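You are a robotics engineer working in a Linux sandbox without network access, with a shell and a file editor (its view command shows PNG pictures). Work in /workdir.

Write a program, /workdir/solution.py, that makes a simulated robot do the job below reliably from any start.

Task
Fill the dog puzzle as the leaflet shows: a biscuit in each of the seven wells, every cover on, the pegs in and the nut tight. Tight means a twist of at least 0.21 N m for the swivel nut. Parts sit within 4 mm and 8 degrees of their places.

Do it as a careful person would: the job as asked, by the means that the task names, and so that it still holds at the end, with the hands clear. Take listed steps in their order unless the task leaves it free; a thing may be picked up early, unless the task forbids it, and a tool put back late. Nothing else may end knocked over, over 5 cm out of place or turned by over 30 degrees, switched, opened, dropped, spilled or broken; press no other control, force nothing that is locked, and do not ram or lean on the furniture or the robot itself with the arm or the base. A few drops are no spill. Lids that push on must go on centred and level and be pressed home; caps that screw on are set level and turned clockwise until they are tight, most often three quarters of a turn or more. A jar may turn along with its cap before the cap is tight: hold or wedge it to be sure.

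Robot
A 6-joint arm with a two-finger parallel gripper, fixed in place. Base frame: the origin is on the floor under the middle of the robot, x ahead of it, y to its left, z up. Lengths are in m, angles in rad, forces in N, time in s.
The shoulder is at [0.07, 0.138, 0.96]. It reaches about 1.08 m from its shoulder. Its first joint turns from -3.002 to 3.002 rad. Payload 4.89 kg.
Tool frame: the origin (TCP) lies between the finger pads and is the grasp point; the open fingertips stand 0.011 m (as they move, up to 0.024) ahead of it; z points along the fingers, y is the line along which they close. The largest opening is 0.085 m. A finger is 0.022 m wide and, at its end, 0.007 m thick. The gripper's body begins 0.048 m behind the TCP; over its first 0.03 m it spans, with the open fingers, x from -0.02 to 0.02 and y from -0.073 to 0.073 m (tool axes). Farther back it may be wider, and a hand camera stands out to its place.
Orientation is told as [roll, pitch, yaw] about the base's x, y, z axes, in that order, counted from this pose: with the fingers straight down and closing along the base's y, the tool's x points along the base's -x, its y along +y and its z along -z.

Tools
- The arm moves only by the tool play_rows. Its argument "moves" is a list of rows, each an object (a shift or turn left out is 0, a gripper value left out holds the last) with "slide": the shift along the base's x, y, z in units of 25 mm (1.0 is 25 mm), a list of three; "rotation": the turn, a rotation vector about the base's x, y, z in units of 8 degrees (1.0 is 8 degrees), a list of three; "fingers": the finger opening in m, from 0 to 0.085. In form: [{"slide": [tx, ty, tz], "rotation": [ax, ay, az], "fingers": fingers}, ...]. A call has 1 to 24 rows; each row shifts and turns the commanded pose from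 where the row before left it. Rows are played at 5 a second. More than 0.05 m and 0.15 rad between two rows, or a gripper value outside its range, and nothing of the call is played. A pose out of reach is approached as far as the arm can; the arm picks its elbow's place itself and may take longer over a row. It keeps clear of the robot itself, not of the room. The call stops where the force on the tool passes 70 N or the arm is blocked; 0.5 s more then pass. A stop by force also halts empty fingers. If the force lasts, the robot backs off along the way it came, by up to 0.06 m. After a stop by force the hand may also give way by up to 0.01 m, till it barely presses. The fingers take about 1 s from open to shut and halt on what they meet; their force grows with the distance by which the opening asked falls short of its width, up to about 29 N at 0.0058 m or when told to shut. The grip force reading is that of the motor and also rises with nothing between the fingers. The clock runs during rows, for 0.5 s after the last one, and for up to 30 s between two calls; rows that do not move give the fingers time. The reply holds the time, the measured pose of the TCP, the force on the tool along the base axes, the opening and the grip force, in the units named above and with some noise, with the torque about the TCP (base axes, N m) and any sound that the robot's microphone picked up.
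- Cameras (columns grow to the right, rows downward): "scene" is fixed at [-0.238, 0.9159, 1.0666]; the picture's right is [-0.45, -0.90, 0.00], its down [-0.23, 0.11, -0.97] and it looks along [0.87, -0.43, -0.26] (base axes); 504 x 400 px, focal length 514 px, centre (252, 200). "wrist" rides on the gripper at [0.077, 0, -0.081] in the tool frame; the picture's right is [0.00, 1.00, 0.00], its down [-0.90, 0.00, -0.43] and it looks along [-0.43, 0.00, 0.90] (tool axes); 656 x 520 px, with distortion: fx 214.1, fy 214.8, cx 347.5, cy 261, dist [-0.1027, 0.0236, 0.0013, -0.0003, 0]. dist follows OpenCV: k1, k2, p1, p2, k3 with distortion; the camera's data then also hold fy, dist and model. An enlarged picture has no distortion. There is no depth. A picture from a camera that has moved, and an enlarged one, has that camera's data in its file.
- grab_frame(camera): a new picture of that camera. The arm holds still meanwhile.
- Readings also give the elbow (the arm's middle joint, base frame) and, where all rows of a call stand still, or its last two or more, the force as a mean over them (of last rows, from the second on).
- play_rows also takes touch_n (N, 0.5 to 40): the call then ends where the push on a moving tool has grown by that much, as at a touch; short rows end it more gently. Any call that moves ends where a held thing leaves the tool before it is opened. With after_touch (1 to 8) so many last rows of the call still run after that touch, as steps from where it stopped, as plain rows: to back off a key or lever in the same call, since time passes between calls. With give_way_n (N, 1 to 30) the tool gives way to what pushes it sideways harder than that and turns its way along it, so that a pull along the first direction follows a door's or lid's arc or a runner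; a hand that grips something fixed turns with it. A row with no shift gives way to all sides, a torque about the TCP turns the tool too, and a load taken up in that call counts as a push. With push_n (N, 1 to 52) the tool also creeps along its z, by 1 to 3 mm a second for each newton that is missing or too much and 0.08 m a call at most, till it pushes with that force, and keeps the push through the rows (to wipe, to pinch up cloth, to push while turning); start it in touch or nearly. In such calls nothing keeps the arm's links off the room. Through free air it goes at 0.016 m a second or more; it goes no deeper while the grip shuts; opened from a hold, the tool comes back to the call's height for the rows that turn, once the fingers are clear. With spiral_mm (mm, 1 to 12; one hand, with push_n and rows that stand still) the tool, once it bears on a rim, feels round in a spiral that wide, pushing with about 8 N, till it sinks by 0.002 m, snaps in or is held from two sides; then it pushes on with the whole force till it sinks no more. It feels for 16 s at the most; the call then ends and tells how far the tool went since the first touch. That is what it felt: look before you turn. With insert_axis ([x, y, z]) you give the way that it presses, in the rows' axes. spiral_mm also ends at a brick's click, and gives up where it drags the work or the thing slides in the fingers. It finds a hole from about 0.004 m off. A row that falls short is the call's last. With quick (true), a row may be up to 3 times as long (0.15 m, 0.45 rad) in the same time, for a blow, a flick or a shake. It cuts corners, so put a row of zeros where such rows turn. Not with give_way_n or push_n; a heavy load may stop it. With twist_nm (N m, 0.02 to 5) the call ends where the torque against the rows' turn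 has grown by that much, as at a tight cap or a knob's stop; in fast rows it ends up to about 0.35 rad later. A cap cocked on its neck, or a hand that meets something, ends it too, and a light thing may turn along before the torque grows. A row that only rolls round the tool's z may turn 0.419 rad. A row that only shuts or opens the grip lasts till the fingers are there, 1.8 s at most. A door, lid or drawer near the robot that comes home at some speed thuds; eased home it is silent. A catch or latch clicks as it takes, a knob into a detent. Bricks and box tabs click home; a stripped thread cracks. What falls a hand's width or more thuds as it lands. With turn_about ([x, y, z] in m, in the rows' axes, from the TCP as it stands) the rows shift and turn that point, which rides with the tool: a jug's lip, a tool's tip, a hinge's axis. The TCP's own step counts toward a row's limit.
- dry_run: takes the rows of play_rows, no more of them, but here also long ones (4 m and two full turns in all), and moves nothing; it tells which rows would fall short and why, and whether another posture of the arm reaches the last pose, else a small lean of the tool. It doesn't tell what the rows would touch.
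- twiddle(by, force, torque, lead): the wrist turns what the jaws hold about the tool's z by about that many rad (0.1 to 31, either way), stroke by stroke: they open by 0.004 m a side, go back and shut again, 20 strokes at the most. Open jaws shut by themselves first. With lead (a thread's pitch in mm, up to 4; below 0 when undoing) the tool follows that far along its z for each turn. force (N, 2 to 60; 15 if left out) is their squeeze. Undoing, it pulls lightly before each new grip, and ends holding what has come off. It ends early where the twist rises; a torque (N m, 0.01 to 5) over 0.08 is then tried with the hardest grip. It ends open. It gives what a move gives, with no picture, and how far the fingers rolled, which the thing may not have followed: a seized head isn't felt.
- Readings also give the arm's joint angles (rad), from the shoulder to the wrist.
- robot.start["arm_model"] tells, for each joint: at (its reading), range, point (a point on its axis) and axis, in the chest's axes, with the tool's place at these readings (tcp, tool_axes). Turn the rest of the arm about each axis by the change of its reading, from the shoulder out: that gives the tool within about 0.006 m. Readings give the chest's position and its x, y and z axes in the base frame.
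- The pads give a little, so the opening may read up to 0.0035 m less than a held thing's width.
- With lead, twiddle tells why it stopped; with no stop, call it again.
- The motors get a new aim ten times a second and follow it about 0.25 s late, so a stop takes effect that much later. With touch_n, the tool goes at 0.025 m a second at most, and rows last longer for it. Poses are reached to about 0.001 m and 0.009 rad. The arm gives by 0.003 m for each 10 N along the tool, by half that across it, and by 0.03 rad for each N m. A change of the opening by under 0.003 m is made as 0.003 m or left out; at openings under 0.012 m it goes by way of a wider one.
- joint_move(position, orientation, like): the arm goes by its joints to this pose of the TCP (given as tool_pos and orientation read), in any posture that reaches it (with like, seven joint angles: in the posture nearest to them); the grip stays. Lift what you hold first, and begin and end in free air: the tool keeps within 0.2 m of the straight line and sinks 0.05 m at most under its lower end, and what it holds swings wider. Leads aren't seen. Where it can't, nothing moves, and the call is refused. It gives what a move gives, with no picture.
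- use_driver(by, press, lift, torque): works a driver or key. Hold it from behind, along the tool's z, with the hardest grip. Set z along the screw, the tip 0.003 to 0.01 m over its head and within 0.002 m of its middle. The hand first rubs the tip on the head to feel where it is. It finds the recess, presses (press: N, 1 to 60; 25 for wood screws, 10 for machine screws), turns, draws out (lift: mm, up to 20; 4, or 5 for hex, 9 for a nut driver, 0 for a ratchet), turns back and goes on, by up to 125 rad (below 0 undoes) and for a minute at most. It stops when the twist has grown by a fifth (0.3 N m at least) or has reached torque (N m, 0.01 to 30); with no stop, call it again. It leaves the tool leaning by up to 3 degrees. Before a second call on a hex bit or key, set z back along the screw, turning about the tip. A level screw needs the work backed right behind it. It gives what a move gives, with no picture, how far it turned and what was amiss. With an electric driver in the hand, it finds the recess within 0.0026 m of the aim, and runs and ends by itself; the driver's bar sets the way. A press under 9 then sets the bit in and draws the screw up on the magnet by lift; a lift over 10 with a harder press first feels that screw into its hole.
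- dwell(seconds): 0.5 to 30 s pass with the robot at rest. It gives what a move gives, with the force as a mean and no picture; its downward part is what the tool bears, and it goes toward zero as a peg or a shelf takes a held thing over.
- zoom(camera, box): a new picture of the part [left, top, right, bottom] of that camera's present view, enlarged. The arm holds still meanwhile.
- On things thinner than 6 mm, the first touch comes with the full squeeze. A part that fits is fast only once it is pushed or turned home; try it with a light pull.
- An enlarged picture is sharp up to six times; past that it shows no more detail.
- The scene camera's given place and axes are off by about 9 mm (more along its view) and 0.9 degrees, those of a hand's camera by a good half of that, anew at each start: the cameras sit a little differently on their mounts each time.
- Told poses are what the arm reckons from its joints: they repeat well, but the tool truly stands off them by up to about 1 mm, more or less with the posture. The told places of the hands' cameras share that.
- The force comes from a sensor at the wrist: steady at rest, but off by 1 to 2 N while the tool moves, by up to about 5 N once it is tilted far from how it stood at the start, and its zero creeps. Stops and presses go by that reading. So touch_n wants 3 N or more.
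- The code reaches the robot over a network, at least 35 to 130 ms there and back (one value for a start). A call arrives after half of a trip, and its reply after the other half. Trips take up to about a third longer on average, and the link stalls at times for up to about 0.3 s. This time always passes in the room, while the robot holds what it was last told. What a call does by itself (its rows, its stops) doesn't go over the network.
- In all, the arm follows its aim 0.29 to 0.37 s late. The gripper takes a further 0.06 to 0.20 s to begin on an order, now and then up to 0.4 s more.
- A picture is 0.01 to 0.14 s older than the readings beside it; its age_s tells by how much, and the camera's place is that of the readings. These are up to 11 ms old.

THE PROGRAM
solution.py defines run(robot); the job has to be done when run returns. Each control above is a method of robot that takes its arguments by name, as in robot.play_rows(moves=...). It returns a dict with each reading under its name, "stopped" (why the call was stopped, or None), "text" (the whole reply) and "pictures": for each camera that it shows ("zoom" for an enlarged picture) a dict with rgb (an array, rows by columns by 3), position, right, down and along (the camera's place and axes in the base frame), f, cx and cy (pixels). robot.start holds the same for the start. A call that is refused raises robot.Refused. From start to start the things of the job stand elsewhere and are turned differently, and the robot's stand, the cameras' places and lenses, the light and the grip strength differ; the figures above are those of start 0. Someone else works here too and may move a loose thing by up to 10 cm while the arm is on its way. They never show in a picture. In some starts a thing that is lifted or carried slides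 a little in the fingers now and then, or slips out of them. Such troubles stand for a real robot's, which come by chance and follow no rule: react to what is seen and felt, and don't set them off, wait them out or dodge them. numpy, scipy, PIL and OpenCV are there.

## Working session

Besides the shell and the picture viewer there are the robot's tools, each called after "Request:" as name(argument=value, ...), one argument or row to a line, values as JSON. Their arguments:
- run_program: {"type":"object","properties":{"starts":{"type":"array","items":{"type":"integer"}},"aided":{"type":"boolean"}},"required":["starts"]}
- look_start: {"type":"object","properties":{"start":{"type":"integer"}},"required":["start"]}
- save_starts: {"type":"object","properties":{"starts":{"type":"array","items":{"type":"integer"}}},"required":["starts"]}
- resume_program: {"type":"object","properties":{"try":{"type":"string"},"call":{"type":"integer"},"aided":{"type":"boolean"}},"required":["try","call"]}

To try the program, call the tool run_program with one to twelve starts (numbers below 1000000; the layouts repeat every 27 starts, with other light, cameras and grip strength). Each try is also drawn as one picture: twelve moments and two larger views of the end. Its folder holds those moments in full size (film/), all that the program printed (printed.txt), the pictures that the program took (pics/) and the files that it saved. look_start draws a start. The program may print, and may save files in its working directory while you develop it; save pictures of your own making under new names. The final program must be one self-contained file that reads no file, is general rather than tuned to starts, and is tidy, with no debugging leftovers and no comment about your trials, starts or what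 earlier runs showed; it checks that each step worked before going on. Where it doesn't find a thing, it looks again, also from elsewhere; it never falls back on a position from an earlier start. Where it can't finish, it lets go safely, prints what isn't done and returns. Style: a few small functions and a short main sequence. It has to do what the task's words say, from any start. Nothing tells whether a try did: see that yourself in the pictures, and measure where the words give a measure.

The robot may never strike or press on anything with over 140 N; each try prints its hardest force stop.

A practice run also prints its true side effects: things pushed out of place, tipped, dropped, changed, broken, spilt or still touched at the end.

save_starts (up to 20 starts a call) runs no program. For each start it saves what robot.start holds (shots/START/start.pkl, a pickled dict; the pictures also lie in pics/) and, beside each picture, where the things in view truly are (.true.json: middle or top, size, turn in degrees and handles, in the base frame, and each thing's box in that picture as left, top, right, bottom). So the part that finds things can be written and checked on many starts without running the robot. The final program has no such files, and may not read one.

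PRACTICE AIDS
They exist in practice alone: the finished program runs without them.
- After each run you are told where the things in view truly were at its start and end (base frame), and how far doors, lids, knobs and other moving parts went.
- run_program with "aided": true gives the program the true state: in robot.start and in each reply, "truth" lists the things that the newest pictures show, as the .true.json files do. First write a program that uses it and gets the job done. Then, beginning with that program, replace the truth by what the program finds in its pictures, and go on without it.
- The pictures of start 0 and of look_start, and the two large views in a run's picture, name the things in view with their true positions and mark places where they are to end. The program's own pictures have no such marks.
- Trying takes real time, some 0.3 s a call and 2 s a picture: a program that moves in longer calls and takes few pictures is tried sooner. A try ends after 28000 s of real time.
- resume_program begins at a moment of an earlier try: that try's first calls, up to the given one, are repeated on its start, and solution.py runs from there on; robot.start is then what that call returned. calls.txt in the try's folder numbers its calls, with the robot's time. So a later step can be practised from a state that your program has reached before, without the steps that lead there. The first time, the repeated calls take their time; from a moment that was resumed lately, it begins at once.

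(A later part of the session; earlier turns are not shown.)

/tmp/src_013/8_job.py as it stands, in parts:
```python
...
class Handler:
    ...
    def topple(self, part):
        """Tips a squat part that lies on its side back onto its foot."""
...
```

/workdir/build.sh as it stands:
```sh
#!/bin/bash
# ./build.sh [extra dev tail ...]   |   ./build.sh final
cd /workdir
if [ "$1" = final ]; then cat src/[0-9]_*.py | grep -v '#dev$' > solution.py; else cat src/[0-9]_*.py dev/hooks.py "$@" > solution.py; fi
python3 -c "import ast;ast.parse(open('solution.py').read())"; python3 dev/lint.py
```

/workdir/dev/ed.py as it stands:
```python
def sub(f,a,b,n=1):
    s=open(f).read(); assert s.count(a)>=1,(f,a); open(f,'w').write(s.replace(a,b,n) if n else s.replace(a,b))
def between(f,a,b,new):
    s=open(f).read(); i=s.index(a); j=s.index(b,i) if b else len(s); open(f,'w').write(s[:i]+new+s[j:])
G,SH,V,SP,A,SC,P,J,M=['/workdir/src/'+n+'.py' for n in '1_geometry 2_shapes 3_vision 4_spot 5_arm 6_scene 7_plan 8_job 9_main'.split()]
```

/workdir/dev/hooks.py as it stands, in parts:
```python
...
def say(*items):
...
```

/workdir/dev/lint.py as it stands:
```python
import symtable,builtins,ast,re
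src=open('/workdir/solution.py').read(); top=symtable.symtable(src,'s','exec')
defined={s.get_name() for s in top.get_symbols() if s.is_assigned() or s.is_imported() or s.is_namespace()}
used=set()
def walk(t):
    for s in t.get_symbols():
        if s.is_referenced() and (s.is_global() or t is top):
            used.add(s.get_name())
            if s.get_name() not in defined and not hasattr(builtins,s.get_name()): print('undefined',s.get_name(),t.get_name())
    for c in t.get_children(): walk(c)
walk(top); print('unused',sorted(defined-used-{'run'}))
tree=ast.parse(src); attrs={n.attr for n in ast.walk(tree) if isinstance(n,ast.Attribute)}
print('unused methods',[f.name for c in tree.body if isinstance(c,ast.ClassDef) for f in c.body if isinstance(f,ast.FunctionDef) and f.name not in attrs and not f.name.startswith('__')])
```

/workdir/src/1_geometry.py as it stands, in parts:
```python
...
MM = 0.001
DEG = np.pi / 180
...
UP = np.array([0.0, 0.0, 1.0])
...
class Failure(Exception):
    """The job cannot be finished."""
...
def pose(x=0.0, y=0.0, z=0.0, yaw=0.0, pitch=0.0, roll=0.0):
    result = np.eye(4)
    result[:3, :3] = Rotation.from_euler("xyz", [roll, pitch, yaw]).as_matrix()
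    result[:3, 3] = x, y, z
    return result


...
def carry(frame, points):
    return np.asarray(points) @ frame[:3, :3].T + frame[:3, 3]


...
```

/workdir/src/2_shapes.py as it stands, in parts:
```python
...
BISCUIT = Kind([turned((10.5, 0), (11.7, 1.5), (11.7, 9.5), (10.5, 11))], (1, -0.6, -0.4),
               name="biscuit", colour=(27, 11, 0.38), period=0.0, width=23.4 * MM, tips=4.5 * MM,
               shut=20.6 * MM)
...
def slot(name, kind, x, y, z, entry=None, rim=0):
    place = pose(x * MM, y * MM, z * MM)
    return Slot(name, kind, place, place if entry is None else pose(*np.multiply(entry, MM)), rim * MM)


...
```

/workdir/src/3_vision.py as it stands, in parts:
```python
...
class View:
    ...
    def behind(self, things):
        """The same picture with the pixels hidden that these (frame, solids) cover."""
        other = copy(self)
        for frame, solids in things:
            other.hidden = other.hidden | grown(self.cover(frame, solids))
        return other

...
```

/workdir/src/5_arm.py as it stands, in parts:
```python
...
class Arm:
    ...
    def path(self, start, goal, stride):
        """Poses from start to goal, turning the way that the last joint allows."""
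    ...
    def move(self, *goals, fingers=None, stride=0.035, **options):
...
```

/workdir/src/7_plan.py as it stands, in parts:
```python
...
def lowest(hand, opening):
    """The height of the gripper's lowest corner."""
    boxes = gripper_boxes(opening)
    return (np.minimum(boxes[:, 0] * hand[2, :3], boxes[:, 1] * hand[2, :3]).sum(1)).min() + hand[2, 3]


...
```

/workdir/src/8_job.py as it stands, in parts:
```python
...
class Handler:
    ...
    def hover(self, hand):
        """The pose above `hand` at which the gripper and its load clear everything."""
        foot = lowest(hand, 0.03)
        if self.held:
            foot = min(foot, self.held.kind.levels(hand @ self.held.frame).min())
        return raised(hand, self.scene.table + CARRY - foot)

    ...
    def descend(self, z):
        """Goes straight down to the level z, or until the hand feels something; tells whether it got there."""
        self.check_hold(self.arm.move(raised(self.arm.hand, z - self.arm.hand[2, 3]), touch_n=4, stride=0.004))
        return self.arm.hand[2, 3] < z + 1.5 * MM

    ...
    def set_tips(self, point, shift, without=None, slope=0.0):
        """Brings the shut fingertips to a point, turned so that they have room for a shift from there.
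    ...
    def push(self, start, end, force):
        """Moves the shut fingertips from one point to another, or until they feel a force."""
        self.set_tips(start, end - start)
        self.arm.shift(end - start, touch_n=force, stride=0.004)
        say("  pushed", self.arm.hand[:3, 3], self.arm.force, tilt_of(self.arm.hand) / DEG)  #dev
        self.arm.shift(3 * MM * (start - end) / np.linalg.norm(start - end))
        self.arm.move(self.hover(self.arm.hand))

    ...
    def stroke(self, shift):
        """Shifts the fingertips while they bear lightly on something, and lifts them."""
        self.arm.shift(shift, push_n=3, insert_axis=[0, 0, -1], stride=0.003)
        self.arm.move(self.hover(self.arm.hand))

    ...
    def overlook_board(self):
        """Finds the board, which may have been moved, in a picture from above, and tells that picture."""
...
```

Request:
run_program(
  starts=[9,11,7,38,2,16,18,4],
  aided=true,
)

```text
start 9: the program ran to its end; ended at 646 s after 337 calls; force stops 0; side effects: none; picture: runs/026_start9/film.png
truly, at the start (base frame, m): dog puzzle board middle [0.392, 0.52, 0.765], turned 48.0 degrees; dog biscuit middle [0.151, 0.765, 0.749], turned -19.0 degrees; dog biscuit middle [0.193, 0.731, 0.749], turned 1.0 degrees; dog biscuit middle [0.235, 0.697, 0.749], turned 21.0 degrees; dog biscuit middle [0.277, 0.663, 0.749], turned 41.0 degrees; dog biscuit middle [0.206, 0.79, 0.749], turned 61.0 degrees; dog biscuit middle [0.247, 0.756, 0.749], turned 81.0 degrees; dog biscuit middle [0.289, 0.722, 0.749], turned 101.0 degrees; puzzle slider middle [0.813, 0.263, 0.755], turned 61.0 degrees; puzzle slider middle [0.493, 0.333, 0.755], turned -131.0 degrees; swivel bone middle [0.074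, 0.589, 0.745], turned -82.0 degrees; locking peg middle [0.559, 0.395, 0.762], turned 82.0 degrees; locking peg middle [0.584, 0.483, 0.762], turned -92.0 degrees; locking peg middle [0.562, 0.094, 0.762], turned 143.0 degrees; round lid middle [0.707, 0.135, 0.757], turned -121.0 degrees; square lid middle [0.684, 0.429, 0.757], turned 162.0 degrees
truly, at the end (base frame, m): dog puzzle board middle [0.391, 0.52, 0.765], turned 49.0 degrees; dog biscuit middle [0.151, 0.765, 0.749], turned -19.0 degrees; dog biscuit middle [0.338, 0.523, 0.757], turned 113.0 degrees; dog biscuit middle [0.41, 0.451, 0.757], turned -61.0 degrees; dog biscuit middle [0.469, 0.514, 0.757], turned -24.0 degrees; dog biscuit middle [0.206, 0.79, 0.749], turned 61.0 degrees; dog biscuit middle [0.378, 0.594, 0.753], turned -154.0 degrees; dog biscuit middle [0.21, 0.714, 0.749], turned 93.0 degrees; puzzle slider middle [0.813, 0.263, 0.755], turned 61.0 degrees; puzzle slider middle [0.493, 0.333, 0.755], turned -131.0 degrees; swivel bone middle [0.074, 0.589, 0.745], turned -82.0 degrees; locking peg middle [0.559, 0.395, 0.762], turned 82.0 degrees; locking peg middle [0.584, 0.483, 0.762], turned -92.0 degrees; locking peg middle [0.562, 0.094, 0.762], turned 143.0 degrees; round lid middle [0.707, 0.135, 0.757], turned -121.0 degrees; square lid middle [0.684, 0.429, 0.757], turned 162.0 degrees

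start 11: the program ran to its end; ended at 397 s after 193 calls; force stops 0; side effects: none; picture: runs/026_start11/film.png
truly, at the start (base frame, m): dog puzzle board middle [0.619, 0.046, 0.765], turned -91.0 degrees; dog biscuit middle [0.65, 0.439, 0.749], turned -56.0 degrees; dog biscuit middle [0.664, 0.386, 0.749], turned -36.0 degrees; dog biscuit middle [0.677, 0.334, 0.749], turned -16.0 degrees; dog biscuit middle [0.691, 0.282, 0.749], turned 4.0 degrees; dog biscuit middle [0.708, 0.426, 0.749], turned 24.0 degrees; dog biscuit middle [0.722, 0.373, 0.749], turned 44.0 degrees; dog biscuit middle [0.735, 0.321, 0.749], turned 64.0 degrees; puzzle slider middle [0.598, -0.199, 0.755], turned 110.0 degrees; puzzle slider middle [0.435, 0.117, 0.755], turned 30.0 degrees; swivel bone middle [0.492, 0.46, 0.745], turned -19.0 degrees; locking peg middle [0.456, -0.161, 0.762], turned 68.0 degrees; locking peg middle [0.609, -0.14, 0.762], turned -91.0 degrees; locking peg middle [0.45, -0.201, 0.762], turned 167.0 degrees; round lid middle [0.59, -0.32, 0.757], turned 79.0 degrees; square lid middle [0.805, -0.147, 0.757], turned 51.0 degrees
truly, at the end (base frame, m): dog puzzle board middle [0.62, 0.044, 0.765], turned -91.0 degrees; dog biscuit middle [0.65, 0.439, 0.749], turned -56.0 degrees; dog biscuit middle [0.662, 0.147, 0.757], turned 28.0 degrees; dog biscuit middle [0.554, 0.086, 0.757], turned 14.0 degrees; dog biscuit middle [0.559, 0.007, 0.757], turned -98.0 degrees; dog biscuit middle [0.708, 0.426, 0.749], turned 24.0 degrees; dog biscuit middle [0.722, 0.373, 0.749], turned 44.0 degrees; dog biscuit middle [0.62, -0.046, 0.753], turned 104.0 degrees; puzzle slider middle [0.598, -0.199, 0.755], turned 110.0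 degrees; puzzle slider middle [0.435, 0.117, 0.755], turned 30.0 degrees; swivel bone middle [0.492, 0.46, 0.745], turned -19.0 degrees; locking peg middle [0.456, -0.161, 0.762], turned 68.0 degrees; locking peg middle [0.609, -0.14, 0.762], turned -91.0 degrees; locking peg middle [0.45, -0.201, 0.762], turned 167.0 degrees; round lid middle [0.59, -0.32, 0.757], turned 79.0 degrees; square lid middle [0.805, -0.147, 0.757], turned 51.0 degrees

start 7: the program ran to its end; ended at 477 s after 226 calls; force stops 0; side effects: none; picture: runs/026_start7/film.png
truly, at the start (base frame, m): dog puzzle board middle [0.472, 0.532, 0.765], turned -45.0 degrees; dog biscuit middle [0.133, 0.802, 0.749], turned -16.0 degrees; dog biscuit middle [0.177, 0.77, 0.749], turned 4.0 degrees; dog biscuit middle [0.22, 0.738, 0.749], turned 24.0 degrees; dog biscuit middle [0.264, 0.706, 0.749], turned 44.0 degrees; dog biscuit middle [0.186, 0.829, 0.749], turned 64.0 degrees; dog biscuit middle [0.23, 0.797, 0.749], turned 84.0 degrees; dog biscuit middle [0.273, 0.765, 0.749], turned 104.0 degrees; puzzle slider middle [0.387, 0.393, 0.755], turned -14.0 degrees; puzzle slider middle [0.681, 0.277, 0.755], turned -42.0 degrees; swivel bone middle [0.066, 0.698, 0.745], turned 139.0 degrees; locking peg middle [0.612, 0.602, 0.762], turned 91.0 degrees; locking peg middle [0.528, 0.247, 0.762], turned -82.0 degrees; locking peg middle [0.916, 0.36, 0.762], turned 33.0 degrees; round lid middle [0.633, 0.185, 0.757], turned -156.0 degrees; square lid middle [0.608, 0.33, 0.757], turned -140.0 degrees
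truly, at the end (base frame, m): dog puzzle board middle [0.472, 0.532, 0.765], turned -45.0 degrees; dog biscuit middle [0.133, 0.802, 0.749], turned -16.0 degrees; dog biscuit middle [0.556, 0.536, 0.753], turned 120.0 degrees; dog biscuit middle [0.397, 0.515, 0.757], turned 99.0 degrees; dog biscuit middle [0.462, 0.459, 0.757], turned 85.0 degrees; dog biscuit middle [0.186, 0.829, 0.749], turned 64.0 degrees; dog biscuit middle [0.429, 0.635, 0.757], turned -90.0 degrees; dog biscuit middle [0.273, 0.765, 0.749], turned 104.0 degrees; puzzle slider middle [0.387, 0.393, 0.755], turned -14.0 degrees; puzzle slider middle [0.681, 0.277, 0.755], turned -42.0 degrees; swivel bone middle [0.066, 0.698, 0.745], turned 139.0 degrees; locking peg middle [0.612, 0.602, 0.762], turned 91.0 degrees; locking peg middle [0.528, 0.247, 0.762], turned -82.0 degrees; locking peg middle [0.916, 0.36, 0.762], turned 33.0 degrees; round lid middle [0.633, 0.185, 0.757], turned -156.0 degrees; square lid middle [0.608, 0.33, 0.757], turned -140.0 degrees

start 38: the program ran to its end; ended at 1112 s after 609 calls; force stops 0; side effects: none; picture: runs/026_start38/film.png
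truly, at the start (base frame, m): dog puzzle board middle [0.619, 0.046, 0.765], turned -91.0 degrees; dog biscuit middle [0.65, 0.439, 0.749], turned -56.0 degrees; dog biscuit middle [0.664, 0.387, 0.749], turned -36.0 degrees; dog biscuit middle [0.677, 0.334, 0.749], turned -16.0 degrees; dog biscuit middle [0.691, 0.282, 0.749], turned 4.0 degrees; dog biscuit middle [0.708, 0.426, 0.749], turned 24.0 degrees; dog biscuit middle [0.722, 0.374, 0.749], turned 44.0 degrees; dog biscuit middle [0.735, 0.321, 0.749], turned 64.0 degrees; puzzle slider middle [0.598, -0.199, 0.755], turned 110.0 degrees; puzzle slider middle [0.435, 0.117, 0.755], turned 30.0 degrees; swivel bone middle [0.492, 0.46, 0.745], turned -19.0 degrees; locking peg middle [0.456, -0.16, 0.762], turned 68.0 degrees; locking peg middle [0.609, -0.14, 0.762], turned -91.0 degrees; locking peg middle [0.45, -0.201, 0.762], turned 167.0 degrees; round lid middle [0.59, -0.32, 0.757], turned 79.0 degrees; square lid middle [0.805, -0.147, 0.757], turned 51.0 degrees
truly, at the end (base frame, m): dog puzzle board middle [0.619, 0.046, 0.765], turned -91.0 degrees; dog biscuit middle [0.65, 0.439, 0.749], turned -56.0 degrees; dog biscuit middle [0.659, 0.152, 0.763], turned 140.0 degrees; dog biscuit middle [0.557, 0.085, 0.763], turned -78.0 degrees; dog biscuit middle [0.554, 0.009, 0.757], turned -76.0 degrees; dog biscuit middle [0.708, 0.426, 0.749], turned 24.0 degrees; dog biscuit middle [0.722, 0.374, 0.749], turned 44.0 degrees; dog biscuit middle [0.619, -0.038, 0.753], turned 18.0 degrees; puzzle slider middle [0.598, -0.199, 0.755], turned 110.0 degrees; puzzle slider middle [0.435, 0.117, 0.755], turned 30.0 degrees; swivel bone middle [0.492, 0.46, 0.745], turned -19.0 degrees; locking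 peg middle [0.456, -0.16, 0.762], turned 68.0 degrees; locking peg middle [0.609, -0.14, 0.762], turned -91.0 degrees; locking peg middle [0.45, -0.201, 0.762], turned 167.0 degrees; round lid middle [0.59, -0.32, 0.757], turned 79.0 degrees; square lid middle [0.805, -0.147, 0.757], turned 51.0 degrees

start 2: the program ran to its end; ended at 652 s after 332 calls; force stops 0; side effects: none; picture: runs/026_start2/film.png
truly, at the start (base frame, m): dog puzzle board middle [0.564, 0.449, 0.765], turned -131.0 degrees; dog biscuit middle [0.322, 0.726, 0.749], turned -15.0 degrees; dog biscuit middle [0.365, 0.694, 0.749], turned 5.0 degrees; dog biscuit middle [0.409, 0.663, 0.749], turned 25.0 degrees; dog biscuit middle [0.453, 0.632, 0.749], turned 45.0 degrees; dog biscuit middle [0.374, 0.753, 0.749], turned 65.0 degrees; dog biscuit middle [0.418, 0.722, 0.749], turned 85.0 degrees; dog biscuit middle [0.462, 0.69, 0.749], turned 105.0 degrees; puzzle slider middle [0.896, 0.055, 0.755], turned -86.0 degrees; puzzle slider middle [0.579, 0.213, 0.755], turned 113.0 degrees; swivel bone middle [0.308, 0.52, 0.745], turned 55.0 degrees; locking peg middle [0.622, 0.294, 0.762], turned 61.0 degrees; locking peg middle [0.79, 0.412, 0.762], turned 144.0 degrees; locking peg middle [0.702, 0.214, 0.762], turned 33.0 degrees; round lid middle [0.844, 0.373, 0.757], turned -111.0 degrees; square lid middle [0.965, 0.337, 0.757], turned -170.0 degrees
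truly, at the end (base frame, m): dog puzzle board middle [0.557, 0.457, 0.765], turned -128.0 degrees; dog biscuit middle [0.322, 0.726, 0.749], turned -15.0 degrees; dog biscuit middle [0.534, 0.316, 0.753], turned -124.0 degrees; dog biscuit middle [0.649, 0.516, 0.757], turned -8.0 degrees; dog biscuit middle [0.483, 0.465, 0.757], turned -88.0 degrees; dog biscuit middle [0.374, 0.753, 0.749], turned 65.0 degrees; dog biscuit middle [0.418, 0.722, 0.749], turned 85.0 degrees; dog biscuit middle [0.534, 0.523, 0.757], turned 32.0 degrees; puzzle slider middle [0.896, 0.055, 0.755], turned -86.0 degrees; puzzle slider middle [0.579, 0.213, 0.755], turned 113.0 degrees; swivel bone middle [0.308, 0.52, 0.745], turned 55.0 degrees; locking peg middle [0.622, 0.294, 0.762], turned 61.0 degrees; locking peg middle [0.79, 0.412, 0.762], turned 144.0 degrees; locking peg middle [0.702, 0.214, 0.762], turned 33.0 degrees; round lid middle [0.844, 0.373, 0.757], turned -111.0 degrees; square lid middle [0.965, 0.337, 0.757], turned -170.0 degrees

start 16: the program ran to its end; ended at 377 s after 170 calls; force stops 0; side effects: none; picture: runs/026_start16/film.png
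truly, at the start (base frame, m): dog puzzle board middle [0.453, 0.507, 0.765], turned -43.0 degrees; dog biscuit middle [0.204, 0.842, 0.749], turned -25.0 degrees; dog biscuit middle [0.242, 0.803, 0.749], turned -5.0 degrees; dog biscuit middle [0.28, 0.765, 0.749], turned 15.0 degrees; dog biscuit middle [0.318, 0.726, 0.749], turned 35.0 degrees; dog biscuit middle [0.261, 0.86, 0.749], turned 55.0 degrees; dog biscuit middle [0.299, 0.821, 0.749], turned 75.0 degrees; dog biscuit middle [0.337, 0.783, 0.749], turned 95.0 degrees; puzzle slider middle [0.31, 0.433, 0.755], turned 50.0 degrees; puzzle slider middle [0.57, 0.21, 0.755], turned 1.0 degrees; swivel bone middle [0.235, 0.599, 0.745], turned 40.0 degrees; locking peg middle [0.701, 0.209, 0.762], turned 135.0 degrees; locking peg middle [0.828, 0.421, 0.762], turned 102.0 degrees; locking peg middle [0.928, 0.429, 0.762], turned -134.0 degrees; round lid middle [0.547, 0.299, 0.757], turned 45.0 degrees; square lid middle [0.903, 0.259, 0.757], turned -16.0 degrees
truly, at the end (base frame, m): dog puzzle board middle [0.453, 0.507, 0.765], turned -43.0 degrees; dog biscuit middle [0.39, 0.634, 0.772], turned -30.0 degrees; dog biscuit middle [0.241, 0.793, 0.749], turned -7.0 degrees; dog biscuit middle [0.287, 0.615, 0.755], turned -26.0 degrees; dog biscuit middle [0.437, 0.432, 0.757], turned 38.0 degrees; dog biscuit middle [0.519, 0.447, 0.753], turned 36.0 degrees; dog biscuit middle [0.384, 0.489, 0.763], turned 163.0 degrees; dog biscuit middle [0.404, 0.608, 0.757], turned 15.0 degrees; puzzle slider middle [0.31, 0.433, 0.755], turned 50.0 degrees; puzzle slider middle [0.57, 0.21, 0.755], turned 1.0 degrees; swivel bone middle [0.235, 0.599, 0.745], turned 40.0 degrees; locking peg middle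 [0.701, 0.209, 0.762], turned 135.0 degrees; locking peg middle [0.828, 0.421, 0.762], turned 102.0 degrees; locking peg middle [0.928, 0.429, 0.762], turned -134.0 degrees; round lid middle [0.547, 0.299, 0.757], turned 45.0 degrees; square lid middle [0.903, 0.259, 0.757], turned -16.0 degrees

start 18: the program ran to its end; ended at 437 s after 219 calls; force stops 0; side effects: none; picture: runs/026_start18/film.png
truly, at the start (base frame, m): dog puzzle board middle [0.618, 0.182, 0.765], turned 104.0 degrees; dog biscuit middle [0.683, 0.593, 0.749], turned -70.0 degrees; dog biscuit middle [0.683, 0.539, 0.749], turned -50.0 degrees; dog biscuit middle [0.683, 0.485, 0.749], turned -30.0 degrees; dog biscuit middle [0.683, 0.431, 0.749], turned -10.0 degrees; dog biscuit middle [0.736, 0.566, 0.749], turned 10.0 degrees; dog biscuit middle [0.736, 0.512, 0.749], turned 30.0 degrees; dog biscuit middle [0.736, 0.458, 0.749], turned 50.0 degrees; puzzle slider middle [0.57, -0.079, 0.755], turned 177.0 degrees; puzzle slider middle [0.485, -0.106, 0.755], turned 121.0 degrees; swivel bone middle [0.528, 0.583, 0.745], turned -135.0 degrees; locking peg middle [0.646, -0.106, 0.762], turned 37.0 degrees; locking peg middle [0.46, -0.234, 0.762], turned -72.0 degrees; locking peg middle [0.792, -0.07, 0.762], turned -59.0 degrees; round lid middle [0.686, -0.326, 0.757], turned -121.0 degrees; square lid middle [0.519, -0.24, 0.757], turned -10.0 degrees
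truly, at the end (base frame, m): dog puzzle board middle [0.618, 0.183, 0.765], turned 104.0 degrees; dog biscuit middle [0.683, 0.593, 0.749], turned -70.0 degrees; dog biscuit middle [0.584, 0.142, 0.757], turned 74.0 degrees; dog biscuit middle [0.689, 0.159, 0.757], turned -131.0 degrees; dog biscuit middle [0.667, 0.234, 0.757], turned 49.0 degrees; dog biscuit middle [0.736, 0.566, 0.749], turned 10.0 degrees; dog biscuit middle [0.736, 0.512, 0.749], turned 30.0 degrees; dog biscuit middle [0.523, 0.293, 0.753], turned 136.0 degrees; puzzle slider middle [0.57, -0.079, 0.755], turned 177.0 degrees; puzzle slider middle [0.485, -0.106, 0.755], turned 121.0 degrees; swivel bone middle [0.528, 0.583, 0.745], turned -135.0 degrees; locking peg middle [0.646, -0.106, 0.762], turned 37.0 degrees; locking peg middle [0.46, -0.234, 0.762], turned -72.0 degrees; locking peg middle [0.792, -0.07, 0.762], turned -59.0 degrees; round lid middle [0.686, -0.326, 0.757], turned -121.0 degrees; square lid middle [0.519, -0.24, 0.757], turned -10.0 degrees

start 4: the program ran to its end; ended at 392 s after 193 calls; force stops 0; side effects: none; picture: runs/026_start4/film.png
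truly, at the start (base frame, m): dog puzzle board middle [0.54, 0.455, 0.765], turned -126.0 degrees; dog biscuit middle [0.292, 0.804, 0.749], turned -27.0 degrees; dog biscuit middle [0.329, 0.765, 0.749], turned -7.0 degrees; dog biscuit middle [0.367, 0.725, 0.749], turned 13.0 degrees; dog biscuit middle [0.404, 0.686, 0.749], turned 33.0 degrees; dog biscuit middle [0.349, 0.821, 0.749], turned 53.0 degrees; dog biscuit middle [0.387, 0.782, 0.749], turned 73.0 degrees; dog biscuit middle [0.424, 0.742, 0.749], turned 93.0 degrees; puzzle slider middle [0.757, 0.239, 0.755], turned -55.0 degrees; puzzle slider middle [0.64, 0.206, 0.755], turned 35.0 degrees; swivel bone middle [0.213, 0.623, 0.745], turned 151.0 degrees; locking peg middle [0.583, 0.263, 0.762], turned 180.0 degrees; locking peg middle [0.856, 0.146, 0.762], turned -89.0 degrees; locking peg middle [0.927, 0.196, 0.762], turned 7.0 degrees; round lid middle [0.811, 0.412, 0.757], turned -93.0 degrees; square lid middle [0.771, 0.142, 0.757], turned 153.0 degrees
truly, at the end (base frame, m): dog puzzle board middle [0.54, 0.456, 0.765], turned -126.0 degrees; dog biscuit middle [0.559, 0.373, 0.753], turned 98.0 degrees; dog biscuit middle [0.518, 0.531, 0.773], turned 154.0 degrees; dog biscuit middle [0.513, 0.518, 0.764], turned 156.0 degrees; dog biscuit middle [0.465, 0.462, 0.757], turned -43.0 degrees; dog biscuit middle [0.349, 0.821, 0.749], turned 53.0 degrees; dog biscuit middle [0.387, 0.782, 0.749], turned 73.0 degrees; dog biscuit middle [0.639, 0.516, 0.757], turned 99.0 degrees; puzzle slider middle [0.757, 0.239, 0.755], turned -55.0 degrees; puzzle slider middle [0.64, 0.206, 0.755], turned 35.0 degrees; swivel bone middle [0.213, 0.623, 0.745], turned 151.0 degrees; locking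 peg middle [0.583, 0.263, 0.762], turned 180.0 degrees; locking peg middle [0.856, 0.146, 0.762], turned -89.0 degrees; locking peg middle [0.927, 0.196, 0.762], turned 7.0 degrees; round lid middle [0.811, 0.412, 0.757], turned -93.0 degrees; square lid middle [0.771, 0.142, 0.757], turned 153.0 degrees
```

```bash
cd /workdir && for s in 9 11 7 38 2 16 18 4; do echo "== $s"; grep -E "WELL|felt|wedge|no plan|no hold|setback" runs/026_start$s/log.txt | awk '/felt/{printf "%s ", $4; next}/wedge/{printf "(%s:%s) ", $2,$3; next}{print}' | cut -c1-300; done
```

```text
== 9
12.02 (0.:4.98) 11.94 (135.:6.67) 11.96 (270.:4.69) 11.96 (45.:5.98) 12.18 (180.:7.46) 11.34 (315.:4.15) 11.37 (90.:0.43) 11.65 (225.:6.96) 11.55 (0.:-1.16) 0.3 WELL biscuit 1 True
12.1 (0.:7.54) 0.37 WELL biscuit 2 True
9.04 (0.:5.04) 9.22 (135.:5.82) 7.16 0.29 WELL biscuit 4 True
no hold
11.25 (0.:0.5) 11.49 (135.:-0.) 11.48 (270.:1.06) -0.37 WELL biscuit 5 True
== 11
0.28 WELL biscuit 1 True
11.05 (0.:-0.8) 9.86 (135.:6.87) -0.21 WELL biscuit 2 True
11.75 (0.:5.88) 7.03 7. 6.43 6.61 6.79 0.21 WELL biscuit 3 True
-0.35 WELL biscuit 6 True
== 7
no hold
11.42 (0.:3.68) 11.86 (135.:5.86) 11.36 (270.:4.56) 11.24 (45.:5.58) 10.58 (180.:6.39) 9.57 (315.:1.66) -0.59 WELL biscuit 1 True
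-0.4 WELL biscuit 2 True
10.72 (0.:-1.77) -0.54 WELL biscuit 3 True
3.88 -0.75 WELL biscuit 5 True
== 38
9.94 (0.:5.65) 10.06 (135.:2.91) -1.25 WELL biscuit 1 True
11.26 (0.:7.16) 11.26 (135.:3.46) 12.03 (270.:6.06) 10.74 (45.:3.65) 10.65 (180.:5.16) 10.57 (315.:3.09) 11.54 (90.:6.88) 10.69 (225.:1.61) 10.8 (0.:5.91) 10.75 (135.:3.41) 11.48 (270.:6.41) 10.79 (45.:6.32) 10.59 (180.:4.29) 10.63 (315.:3.71) 10.51 (90.:5.11) 12.42 (225.:3.31) 10.64 (0.:5.01) WELL 
9.15 (0.:3.22) 10.6 (135.:4.55) 10.63 (270.:3.62) 10.66 (45.:4.62) 10.77 (180.:4.45) 10.71 (315.:4.04) 11.61 (90.:5.24) 10.65 (225.:5.35) 10.4 (0.:4.55) 11.71 (135.:5.24) 10.59 (270.:1.95) 10.73 (45.:4.64) 10.58 (180.:4.32) 10.59 (315.:2.44) 11.85 (90.:6.86) 10.53 (225.:4.78) 10.61 (0.:4.59) WELL bi
-1.55 WELL biscuit 6 True
== 2
-0.45 WELL biscuit 1 True
11.24 (0.:3.98) 11.37 (135.:7.19) 11.17 (270.:3.51) 11.22 (45.:3.7) 10.51 (180.:6.08) 10.11 (315.:2.06) -0.65 WELL biscuit 2 True
4.92 3.9 3.18 4.38 4.39 4.31 4.75 4.09 4.35 4.16 4.52 4.64 4.15 4.23 4.22 4.22 -0.77 WELL biscuit 3 True
-1.02 WELL biscuit 7 True
== 16
10.49 (0.:5.14) 8.91 -0.81 WELL biscuit 1 True
7.73 7.96 -0.69 WELL biscuit 3 True
-1.05 WELL biscuit 6 True
== 18
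-0.93 WELL biscuit 1 True
9.66 (0.:-1.1) -1.08 WELL biscuit 2 True
11.06 (0.:4.67) 10.82 (135.:4.67) 10.84 (270.:4.96) 10.63 (45.:4.74) 10.4 (180.:4.1) 10.2 (315.:3.94) 9.98 (90.:-0.69) -1.13 WELL biscuit 4 True
-1.54 WELL biscuit 7 True
== 4
10.68 (0.:7.04) 12.98 (135.:6.61) 10.55 (270.:-0.03) 10.36 (45.:5.69) -0.37 WELL biscuit 1 True
setback the fingers met something on their way down
-0.73 WELL biscuit 3 True
no hold
11.35 (0.:-4.48) -1.05 WELL biscuit 5 True
```

```bash
cd /workdir && grep -n "def feel_well" -A32 src/9_main.py
```

```text
48:def feel_well(handler, slot):
49-    """Feels whether a biscuit has fallen into a well, and lays it flat if it stands on its edge."""
50-    arm, scene = handler.arm, handler.scene
51-    for turn in np.arange(17) * 135 * DEG:
52-        top = carry(scene.board @ slot.place, BISCUIT.height * UP)
53-        handler.set_tips(top + 17 * MM * UP, scene.board[:3, 0] * MM)
54-        flat = arm.hand[2, 3] + top[2] - lowest(arm.hand, 0)
55-        empty = any(handler.descend(flat - 4 * MM) for _ in range(2))
56-        height = arm.hand[2, 3] - flat
57-        say("  felt", slot.name, height / MM, arm.force)  #dev
58-        if height < 2.5 * MM:
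59-            arm.move(handler.hover(arm.hand))
60-            return not empty
61-        shift = scene.board[:3, :3] @ carry(pose(yaw=turn), [10 * MM, 0, 0])
62-        if height > 9 * MM:
63-            arm.move(handler.hover(arm.hand))
64-            with suppress(Setback):
65-                handler.set_tips(top + 17 * MM * UP, shift, slope=30 * DEG)
66-                handler.descend(arm.hand[2, 3] - 14 * MM)
67-                say("  wedge", turn / DEG % 360, (lowest(arm.hand, 0) - scene.board[2, 3]) / MM)  #dev
68-                handler.stroke(shift)
69-        else:
70-            handler.stroke(shift)
71-        handler.overlook_board()
72-    raise Failure("a biscuit is stuck on its edge in a well")
73-
74-
75-def close_slider(handler, slot, force):
76-    """Pushes a slider by its knob from the end of its track up to the stop."""
77-    entry, home = ((handler.scene.board @ frame)[:3, 3] + SLIDER.tips * UP for frame in (slot.entry, slot.place))
78-    inward = (home - entry) / np.linalg.norm(home - entry)
79-    handler.push(entry - 28 * MM * inward, home - 18 * MM * inward, force)
80-
```

```bash
cd /workdir && python3 - <<'E'
import sys; sys.path.insert(0,'dev')
from ed import *
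between(M,'def feel_well','def close_slider','''def topple(handler, mouth):
    """Tips a biscuit that stands in a well along the x axis of its mouth, from above and from behind."""
    arm, shift = handler.arm, 10 * MM * mouth[:3, 0]
    with suppress(Setback):
        handler.set_tips(carry(mouth, 13 * MM * UP), shift, slope=30 * DEG)
        handler.descend(arm.hand[2, 3] - 14 * MM)
        handler.stroke(shift)
    with suppress(Setback):
        handler.push(carry(mouth, [-26 * MM, 0, 1.5 * MM]), carry(mouth, [9 * MM, 0, 1.5 * MM]), 3.5)
    handler.scene.bumps.clear()


def feel_well(handler, slot):
    """Feels whether a biscuit has fallen into a well, and lays it flat if it stands on its edge."""
    arm, scene = handler.arm, handler.scene
    for turn in np.arange(25) * 135 * DEG:
        top = carry(scene.board @ slot.place, BISCUIT.height * UP)
        handler.set_tips(top + 17 * MM * UP, scene.board[:3, 0] * MM)
        flat = arm.hand[2, 3] + top[2] - lowest(arm.hand, 0)
        empty = any(handler.descend(flat - 4 * MM) for _ in range(2))
        height = arm.hand[2, 3] - flat
        say("  felt", slot.name, height / MM, arm.force)  #dev
        if height < 2.5 * MM:
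            arm.move(handler.hover(arm.hand))
            return not empty
        mouth = scene.board @ pose(*slot.place[:2, 3], 0, turn)
        if height < 9 * MM:
            handler.stroke(9 * MM * mouth[:3, 0])
        else:
            topple(handler, mouth)
        handler.overlook_board()
    raise Failure("a biscuit is stuck on its edge in a well")


''')
E
./build.sh dev/edge4.py
```

```text
unused ['_', '_note', 'probe', 'stir']
unused methods []
```

Request:
run_program(
  starts=[38,9,7,11],
  aided=true,
)

```text
start 38: the program ran to its end; ended at 430 s after 216 calls; force stops 0; side effects: none; picture: runs/027_start38/film.png
truly, at the start (base frame, m): dog puzzle board middle [0.619, 0.046, 0.765], turned -91.0 degrees; dog biscuit middle [0.65, 0.439, 0.749], turned -56.0 degrees; dog biscuit middle [0.664, 0.387, 0.749], turned -36.0 degrees; dog biscuit middle [0.677, 0.334, 0.749], turned -16.0 degrees; dog biscuit middle [0.691, 0.282, 0.749], turned 4.0 degrees; dog biscuit middle [0.708, 0.426, 0.749], turned 24.0 degrees; dog biscuit middle [0.722, 0.374, 0.749], turned 44.0 degrees; dog biscuit middle [0.735, 0.321, 0.749], turned 64.0 degrees; puzzle slider middle [0.598, -0.199, 0.755], turned 110.0 degrees; puzzle slider middle [0.435, 0.117, 0.755], turned 30.0 degrees; swivel bone middle [0.492, 0.46, 0.745], turned -19.0 degrees; locking peg middle [0.456, -0.16, 0.762], turned 68.0 degrees; locking peg middle [0.609, -0.14, 0.762], turned -91.0 degrees; locking peg middle [0.45, -0.201, 0.762], turned 167.0 degrees; round lid middle [0.59, -0.32, 0.757], turned 79.0 degrees; square lid middle [0.805, -0.147, 0.757], turned 51.0 degrees
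truly, at the end (base frame, m): dog puzzle board middle [0.619, 0.046, 0.765], turned -91.0 degrees; dog biscuit middle [0.65, 0.439, 0.749], turned -56.0 degrees; dog biscuit middle [0.66, 0.15, 0.757], turned 98.0 degrees; dog biscuit middle [0.56, 0.004, 0.757], turned 152.0 degrees; dog biscuit middle [0.554, 0.085, 0.757], turned 44.0 degrees; dog biscuit middle [0.708, 0.426, 0.749], turned 24.0 degrees; dog biscuit middle [0.722, 0.374, 0.749], turned 44.0 degrees; dog biscuit middle [0.619, -0.04, 0.753], turned 60.0 degrees; puzzle slider middle [0.598, -0.199, 0.755], turned 110.0 degrees; puzzle slider middle [0.435, 0.117, 0.755], turned 30.0 degrees; swivel bone middle [0.492, 0.46, 0.745], turned -19.0 degrees; locking peg middle [0.456, -0.16, 0.762], turned 68.0 degrees; locking peg middle [0.609, -0.14, 0.762], turned -91.0 degrees; locking peg middle [0.45, -0.201, 0.762], turned 167.0 degrees; round lid middle [0.59, -0.32, 0.757], turned 79.0 degrees; square lid middle [0.805, -0.147, 0.757], turned 51.0 degrees

start 9: the program ran to its end; ended at 409 s after 189 calls; force stops 0; side effects: none; picture: runs/027_start9/film.png
truly, at the start (base frame, m): dog puzzle board middle [0.392, 0.52, 0.765], turned 48.0 degrees; dog biscuit middle [0.151, 0.765, 0.749], turned -19.0 degrees; dog biscuit middle [0.193, 0.731, 0.749], turned 1.0 degrees; dog biscuit middle [0.235, 0.697, 0.749], turned 21.0 degrees; dog biscuit middle [0.277, 0.663, 0.749], turned 41.0 degrees; dog biscuit middle [0.206, 0.79, 0.749], turned 61.0 degrees; dog biscuit middle [0.247, 0.756, 0.749], turned 81.0 degrees; dog biscuit middle [0.289, 0.722, 0.749], turned 101.0 degrees; puzzle slider middle [0.813, 0.263, 0.755], turned 61.0 degrees; puzzle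 slider middle [0.493, 0.333, 0.755], turned -131.0 degrees; swivel bone middle [0.074, 0.589, 0.745], turned -82.0 degrees; locking peg middle [0.559, 0.395, 0.762], turned 82.0 degrees; locking peg middle [0.584, 0.483, 0.762], turned -92.0 degrees; locking peg middle [0.562, 0.094, 0.762], turned 143.0 degrees; round lid middle [0.707, 0.135, 0.757], turned -121.0 degrees; square lid middle [0.684, 0.429, 0.757], turned 162.0 degrees
truly, at the end (base frame, m): dog puzzle board middle [0.392, 0.52, 0.765], turned 48.0 degrees; dog biscuit middle [0.151, 0.765, 0.749], turned -19.0 degrees; dog biscuit middle [0.367, 0.573, 0.772], turned 54.0 degrees; dog biscuit middle [0.466, 0.509, 0.757], turned 88.0 degrees; dog biscuit middle [0.411, 0.449, 0.757], turned -173.0 degrees; dog biscuit middle [0.206, 0.79, 0.749], turned 61.0 degrees; dog biscuit middle [0.378, 0.593, 0.753], turned 153.0 degrees; dog biscuit middle [0.342, 0.519, 0.757], turned -118.0 degrees; puzzle slider middle [0.813, 0.263, 0.755], turned 61.0 degrees; puzzle slider middle [0.493, 0.333, 0.755], turned -131.0 degrees; swivel bone middle [0.074, 0.589, 0.745], turned -82.0 degrees; locking peg middle [0.559, 0.395, 0.762], turned 82.0 degrees; locking peg middle [0.584, 0.483, 0.762], turned -92.0 degrees; locking peg middle [0.562, 0.094, 0.762], turned 143.0 degrees; round lid middle [0.707, 0.135, 0.757], turned -121.0 degrees; square lid middle [0.684, 0.429, 0.757], turned 162.0 degrees

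start 7: the program ran to its end; ended at 412 s after 197 calls; force stops 0; side effects: none; picture: runs/027_start7/film.png
truly, at the start (base frame, m): dog puzzle board middle [0.472, 0.532, 0.765], turned -45.0 degrees; dog biscuit middle [0.133, 0.802, 0.749], turned -16.0 degrees; dog biscuit middle [0.177, 0.77, 0.749], turned 4.0 degrees; dog biscuit middle [0.22, 0.738, 0.749], turned 24.0 degrees; dog biscuit middle [0.264, 0.706, 0.749], turned 44.0 degrees; dog biscuit middle [0.186, 0.829, 0.749], turned 64.0 degrees; dog biscuit middle [0.23, 0.797, 0.749], turned 84.0 degrees; dog biscuit middle [0.273, 0.765, 0.749], turned 104.0 degrees; puzzle slider middle [0.387, 0.393, 0.755], turned -14.0 degrees; puzzle slider middle [0.681, 0.277, 0.755], turned -42.0 degrees; swivel bone middle [0.066, 0.698, 0.745], turned 139.0 degrees; locking peg middle [0.612, 0.602, 0.762], turned 91.0 degrees; locking peg middle [0.528, 0.247, 0.762], turned -82.0 degrees; locking peg middle [0.916, 0.36, 0.762], turned 33.0 degrees; round lid middle [0.633, 0.185, 0.757], turned -156.0 degrees; square lid middle [0.608, 0.33, 0.757], turned -140.0 degrees
truly, at the end (base frame, m): dog puzzle board middle [0.472, 0.532, 0.765], turned -45.0 degrees; dog biscuit middle [0.133, 0.802, 0.749], turned -16.0 degrees; dog biscuit middle [0.427, 0.631, 0.757], turned 148.0 degrees; dog biscuit middle [0.397, 0.513, 0.757], turned 120.0 degrees; dog biscuit middle [0.459, 0.463, 0.757], turned -59.0 degrees; dog biscuit middle [0.186, 0.829, 0.749], turned 64.0 degrees; dog biscuit middle [0.23, 0.797, 0.749], turned 84.0 degrees; dog biscuit middle [0.552, 0.549, 0.753], turned 174.0 degrees; puzzle slider middle [0.387, 0.393, 0.755], turned -14.0 degrees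; puzzle slider middle [0.681, 0.277, 0.755], turned -42.0 degrees; swivel bone middle [0.066, 0.698, 0.745], turned 139.0 degrees; locking peg middle [0.612, 0.602, 0.762], turned 91.0 degrees; locking peg middle [0.528, 0.247, 0.762], turned -82.0 degrees; locking peg middle [0.916, 0.36, 0.762], turned 33.0 degrees; round lid middle [0.633, 0.185, 0.757], turned -156.0 degrees; square lid middle [0.608, 0.33, 0.757], turned -140.0 degrees

start 11: the program ran to its end; ended at 370 s after 176 calls; force stops 0; side effects: none; picture: runs/027_start11/film.png
truly, at the start (base frame, m): dog puzzle board middle [0.619, 0.046, 0.765], turned -91.0 degrees; dog biscuit middle [0.65, 0.439, 0.749], turned -56.0 degrees; dog biscuit middle [0.664, 0.386, 0.749], turned -36.0 degrees; dog biscuit middle [0.677, 0.334, 0.749], turned -16.0 degrees; dog biscuit middle [0.691, 0.282, 0.749], turned 4.0 degrees; dog biscuit middle [0.708, 0.426, 0.749], turned 24.0 degrees; dog biscuit middle [0.722, 0.373, 0.749], turned 44.0 degrees; dog biscuit middle [0.735, 0.321, 0.749], turned 64.0 degrees; puzzle slider middle [0.598, -0.199, 0.755], turned 110.0 degrees; puzzle slider middle [0.435, 0.117, 0.755], turned 30.0 degrees; swivel bone middle [0.492, 0.46, 0.745], turned -19.0 degrees; locking peg middle [0.456, -0.161, 0.762], turned 68.0 degrees; locking peg middle [0.609, -0.14, 0.762], turned -91.0 degrees; locking peg middle [0.45, -0.201, 0.762], turned 167.0 degrees; round lid middle [0.59, -0.32, 0.757], turned 79.0 degrees; square lid middle [0.805, -0.147, 0.757], turned 51.0 degrees
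truly, at the end (base frame, m): dog puzzle board middle [0.619, 0.046, 0.765], turned -91.0 degrees; dog biscuit middle [0.65, 0.439, 0.749], turned -56.0 degrees; dog biscuit middle [0.66, 0.152, 0.757], turned 86.0 degrees; dog biscuit middle [0.554, 0.085, 0.757], turned 107.0 degrees; dog biscuit middle [0.557, 0.009, 0.757], turned -111.0 degrees; dog biscuit middle [0.708, 0.426, 0.749], turned 24.0 degrees; dog biscuit middle [0.722, 0.373, 0.749], turned 44.0 degrees; dog biscuit middle [0.627, -0.043, 0.753], turned 130.0 degrees; puzzle slider middle [0.598, -0.199, 0.755], turned 110.0 degrees; puzzle slider middle [0.435, 0.117, 0.755], turned 30.0 degrees; swivel bone middle [0.492, 0.46, 0.745], turned -19.0 degrees; locking peg middle [0.456, -0.161, 0.762], turned 68.0 degrees; locking peg middle [0.609, -0.14, 0.762], turned -91.0 degrees; locking peg middle [0.45, -0.201, 0.762], turned 167.0 degrees; round lid middle [0.59, -0.32, 0.757], turned 79.0 degrees; square lid middle [0.805, -0.147, 0.757], turned 51.0 degrees
```

```bash
cd /workdir && cp final_v1.py solution.py; for d in runs/027_start*; do echo "== $d"; grep -E "WELL|felt|no plan|no hold|setback" $d/log.txt | awk '/felt/{printf "%s ", $4; next}{print}' | cut -c1-300; done
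```

```text
== runs/027_start11
-0.34 WELL biscuit 1 True
no hold
-0.33 WELL biscuit 2 True
9.32 -0.41 WELL biscuit 3 True
11.63 12.1 -1. WELL biscuit 6 True
== runs/027_start38
11.15 10.94 11.63 11.09 10.91 10.52 -0.71 WELL biscuit 1 True
-0.7 WELL biscuit 2 True
11.16 -0.82 WELL biscuit 3 True
no hold
-1.13 WELL biscuit 6 True
== runs/027_start7
11.25 11.26 -0.22 WELL biscuit 1 True
12.97 -0.53 WELL biscuit 2 True
-0.32 WELL biscuit 3 True
10.96 10.85 8.96 -1.07 WELL biscuit 5 True
== runs/027_start9
no hold
0.36 WELL biscuit 1 True
0.49 WELL biscuit 2 True
0.66 WELL biscuit 4 True
18.46 11.49 11.67 -0.35 WELL biscuit 5 True
```

```bash
cd /workdir && ls && cat build.sh && wc -l src/*.py solution.py
```

```text
build.sh
dev
final_v1.py
pics
runs
shots
solution.py
src
start0
view
#!/bin/bash
# ./build.sh [extra dev tail ...]   |   ./build.sh final
cd /workdir
if [ "$1" = final ]; then cat src/[0-9]_*.py | grep -v '#dev$' > solution.py; else cat src/[0-9]_*.py dev/hooks.py "$@" > solution.py; fi
python3 -c "import ast;ast.parse(open('solution.py').read())"; python3 dev/lint.py
   120 src/1_geometry.py
   147 src/2_shapes.py
   241 src/3_vision.py
   111 src/4_spot.py
   133 src/5_arm.py
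   143 src/6_scene.py
   197 src/7_plan.py
   386 src/8_job.py
   218 src/9_main.py
  1648 solution.py
  3344 total
```

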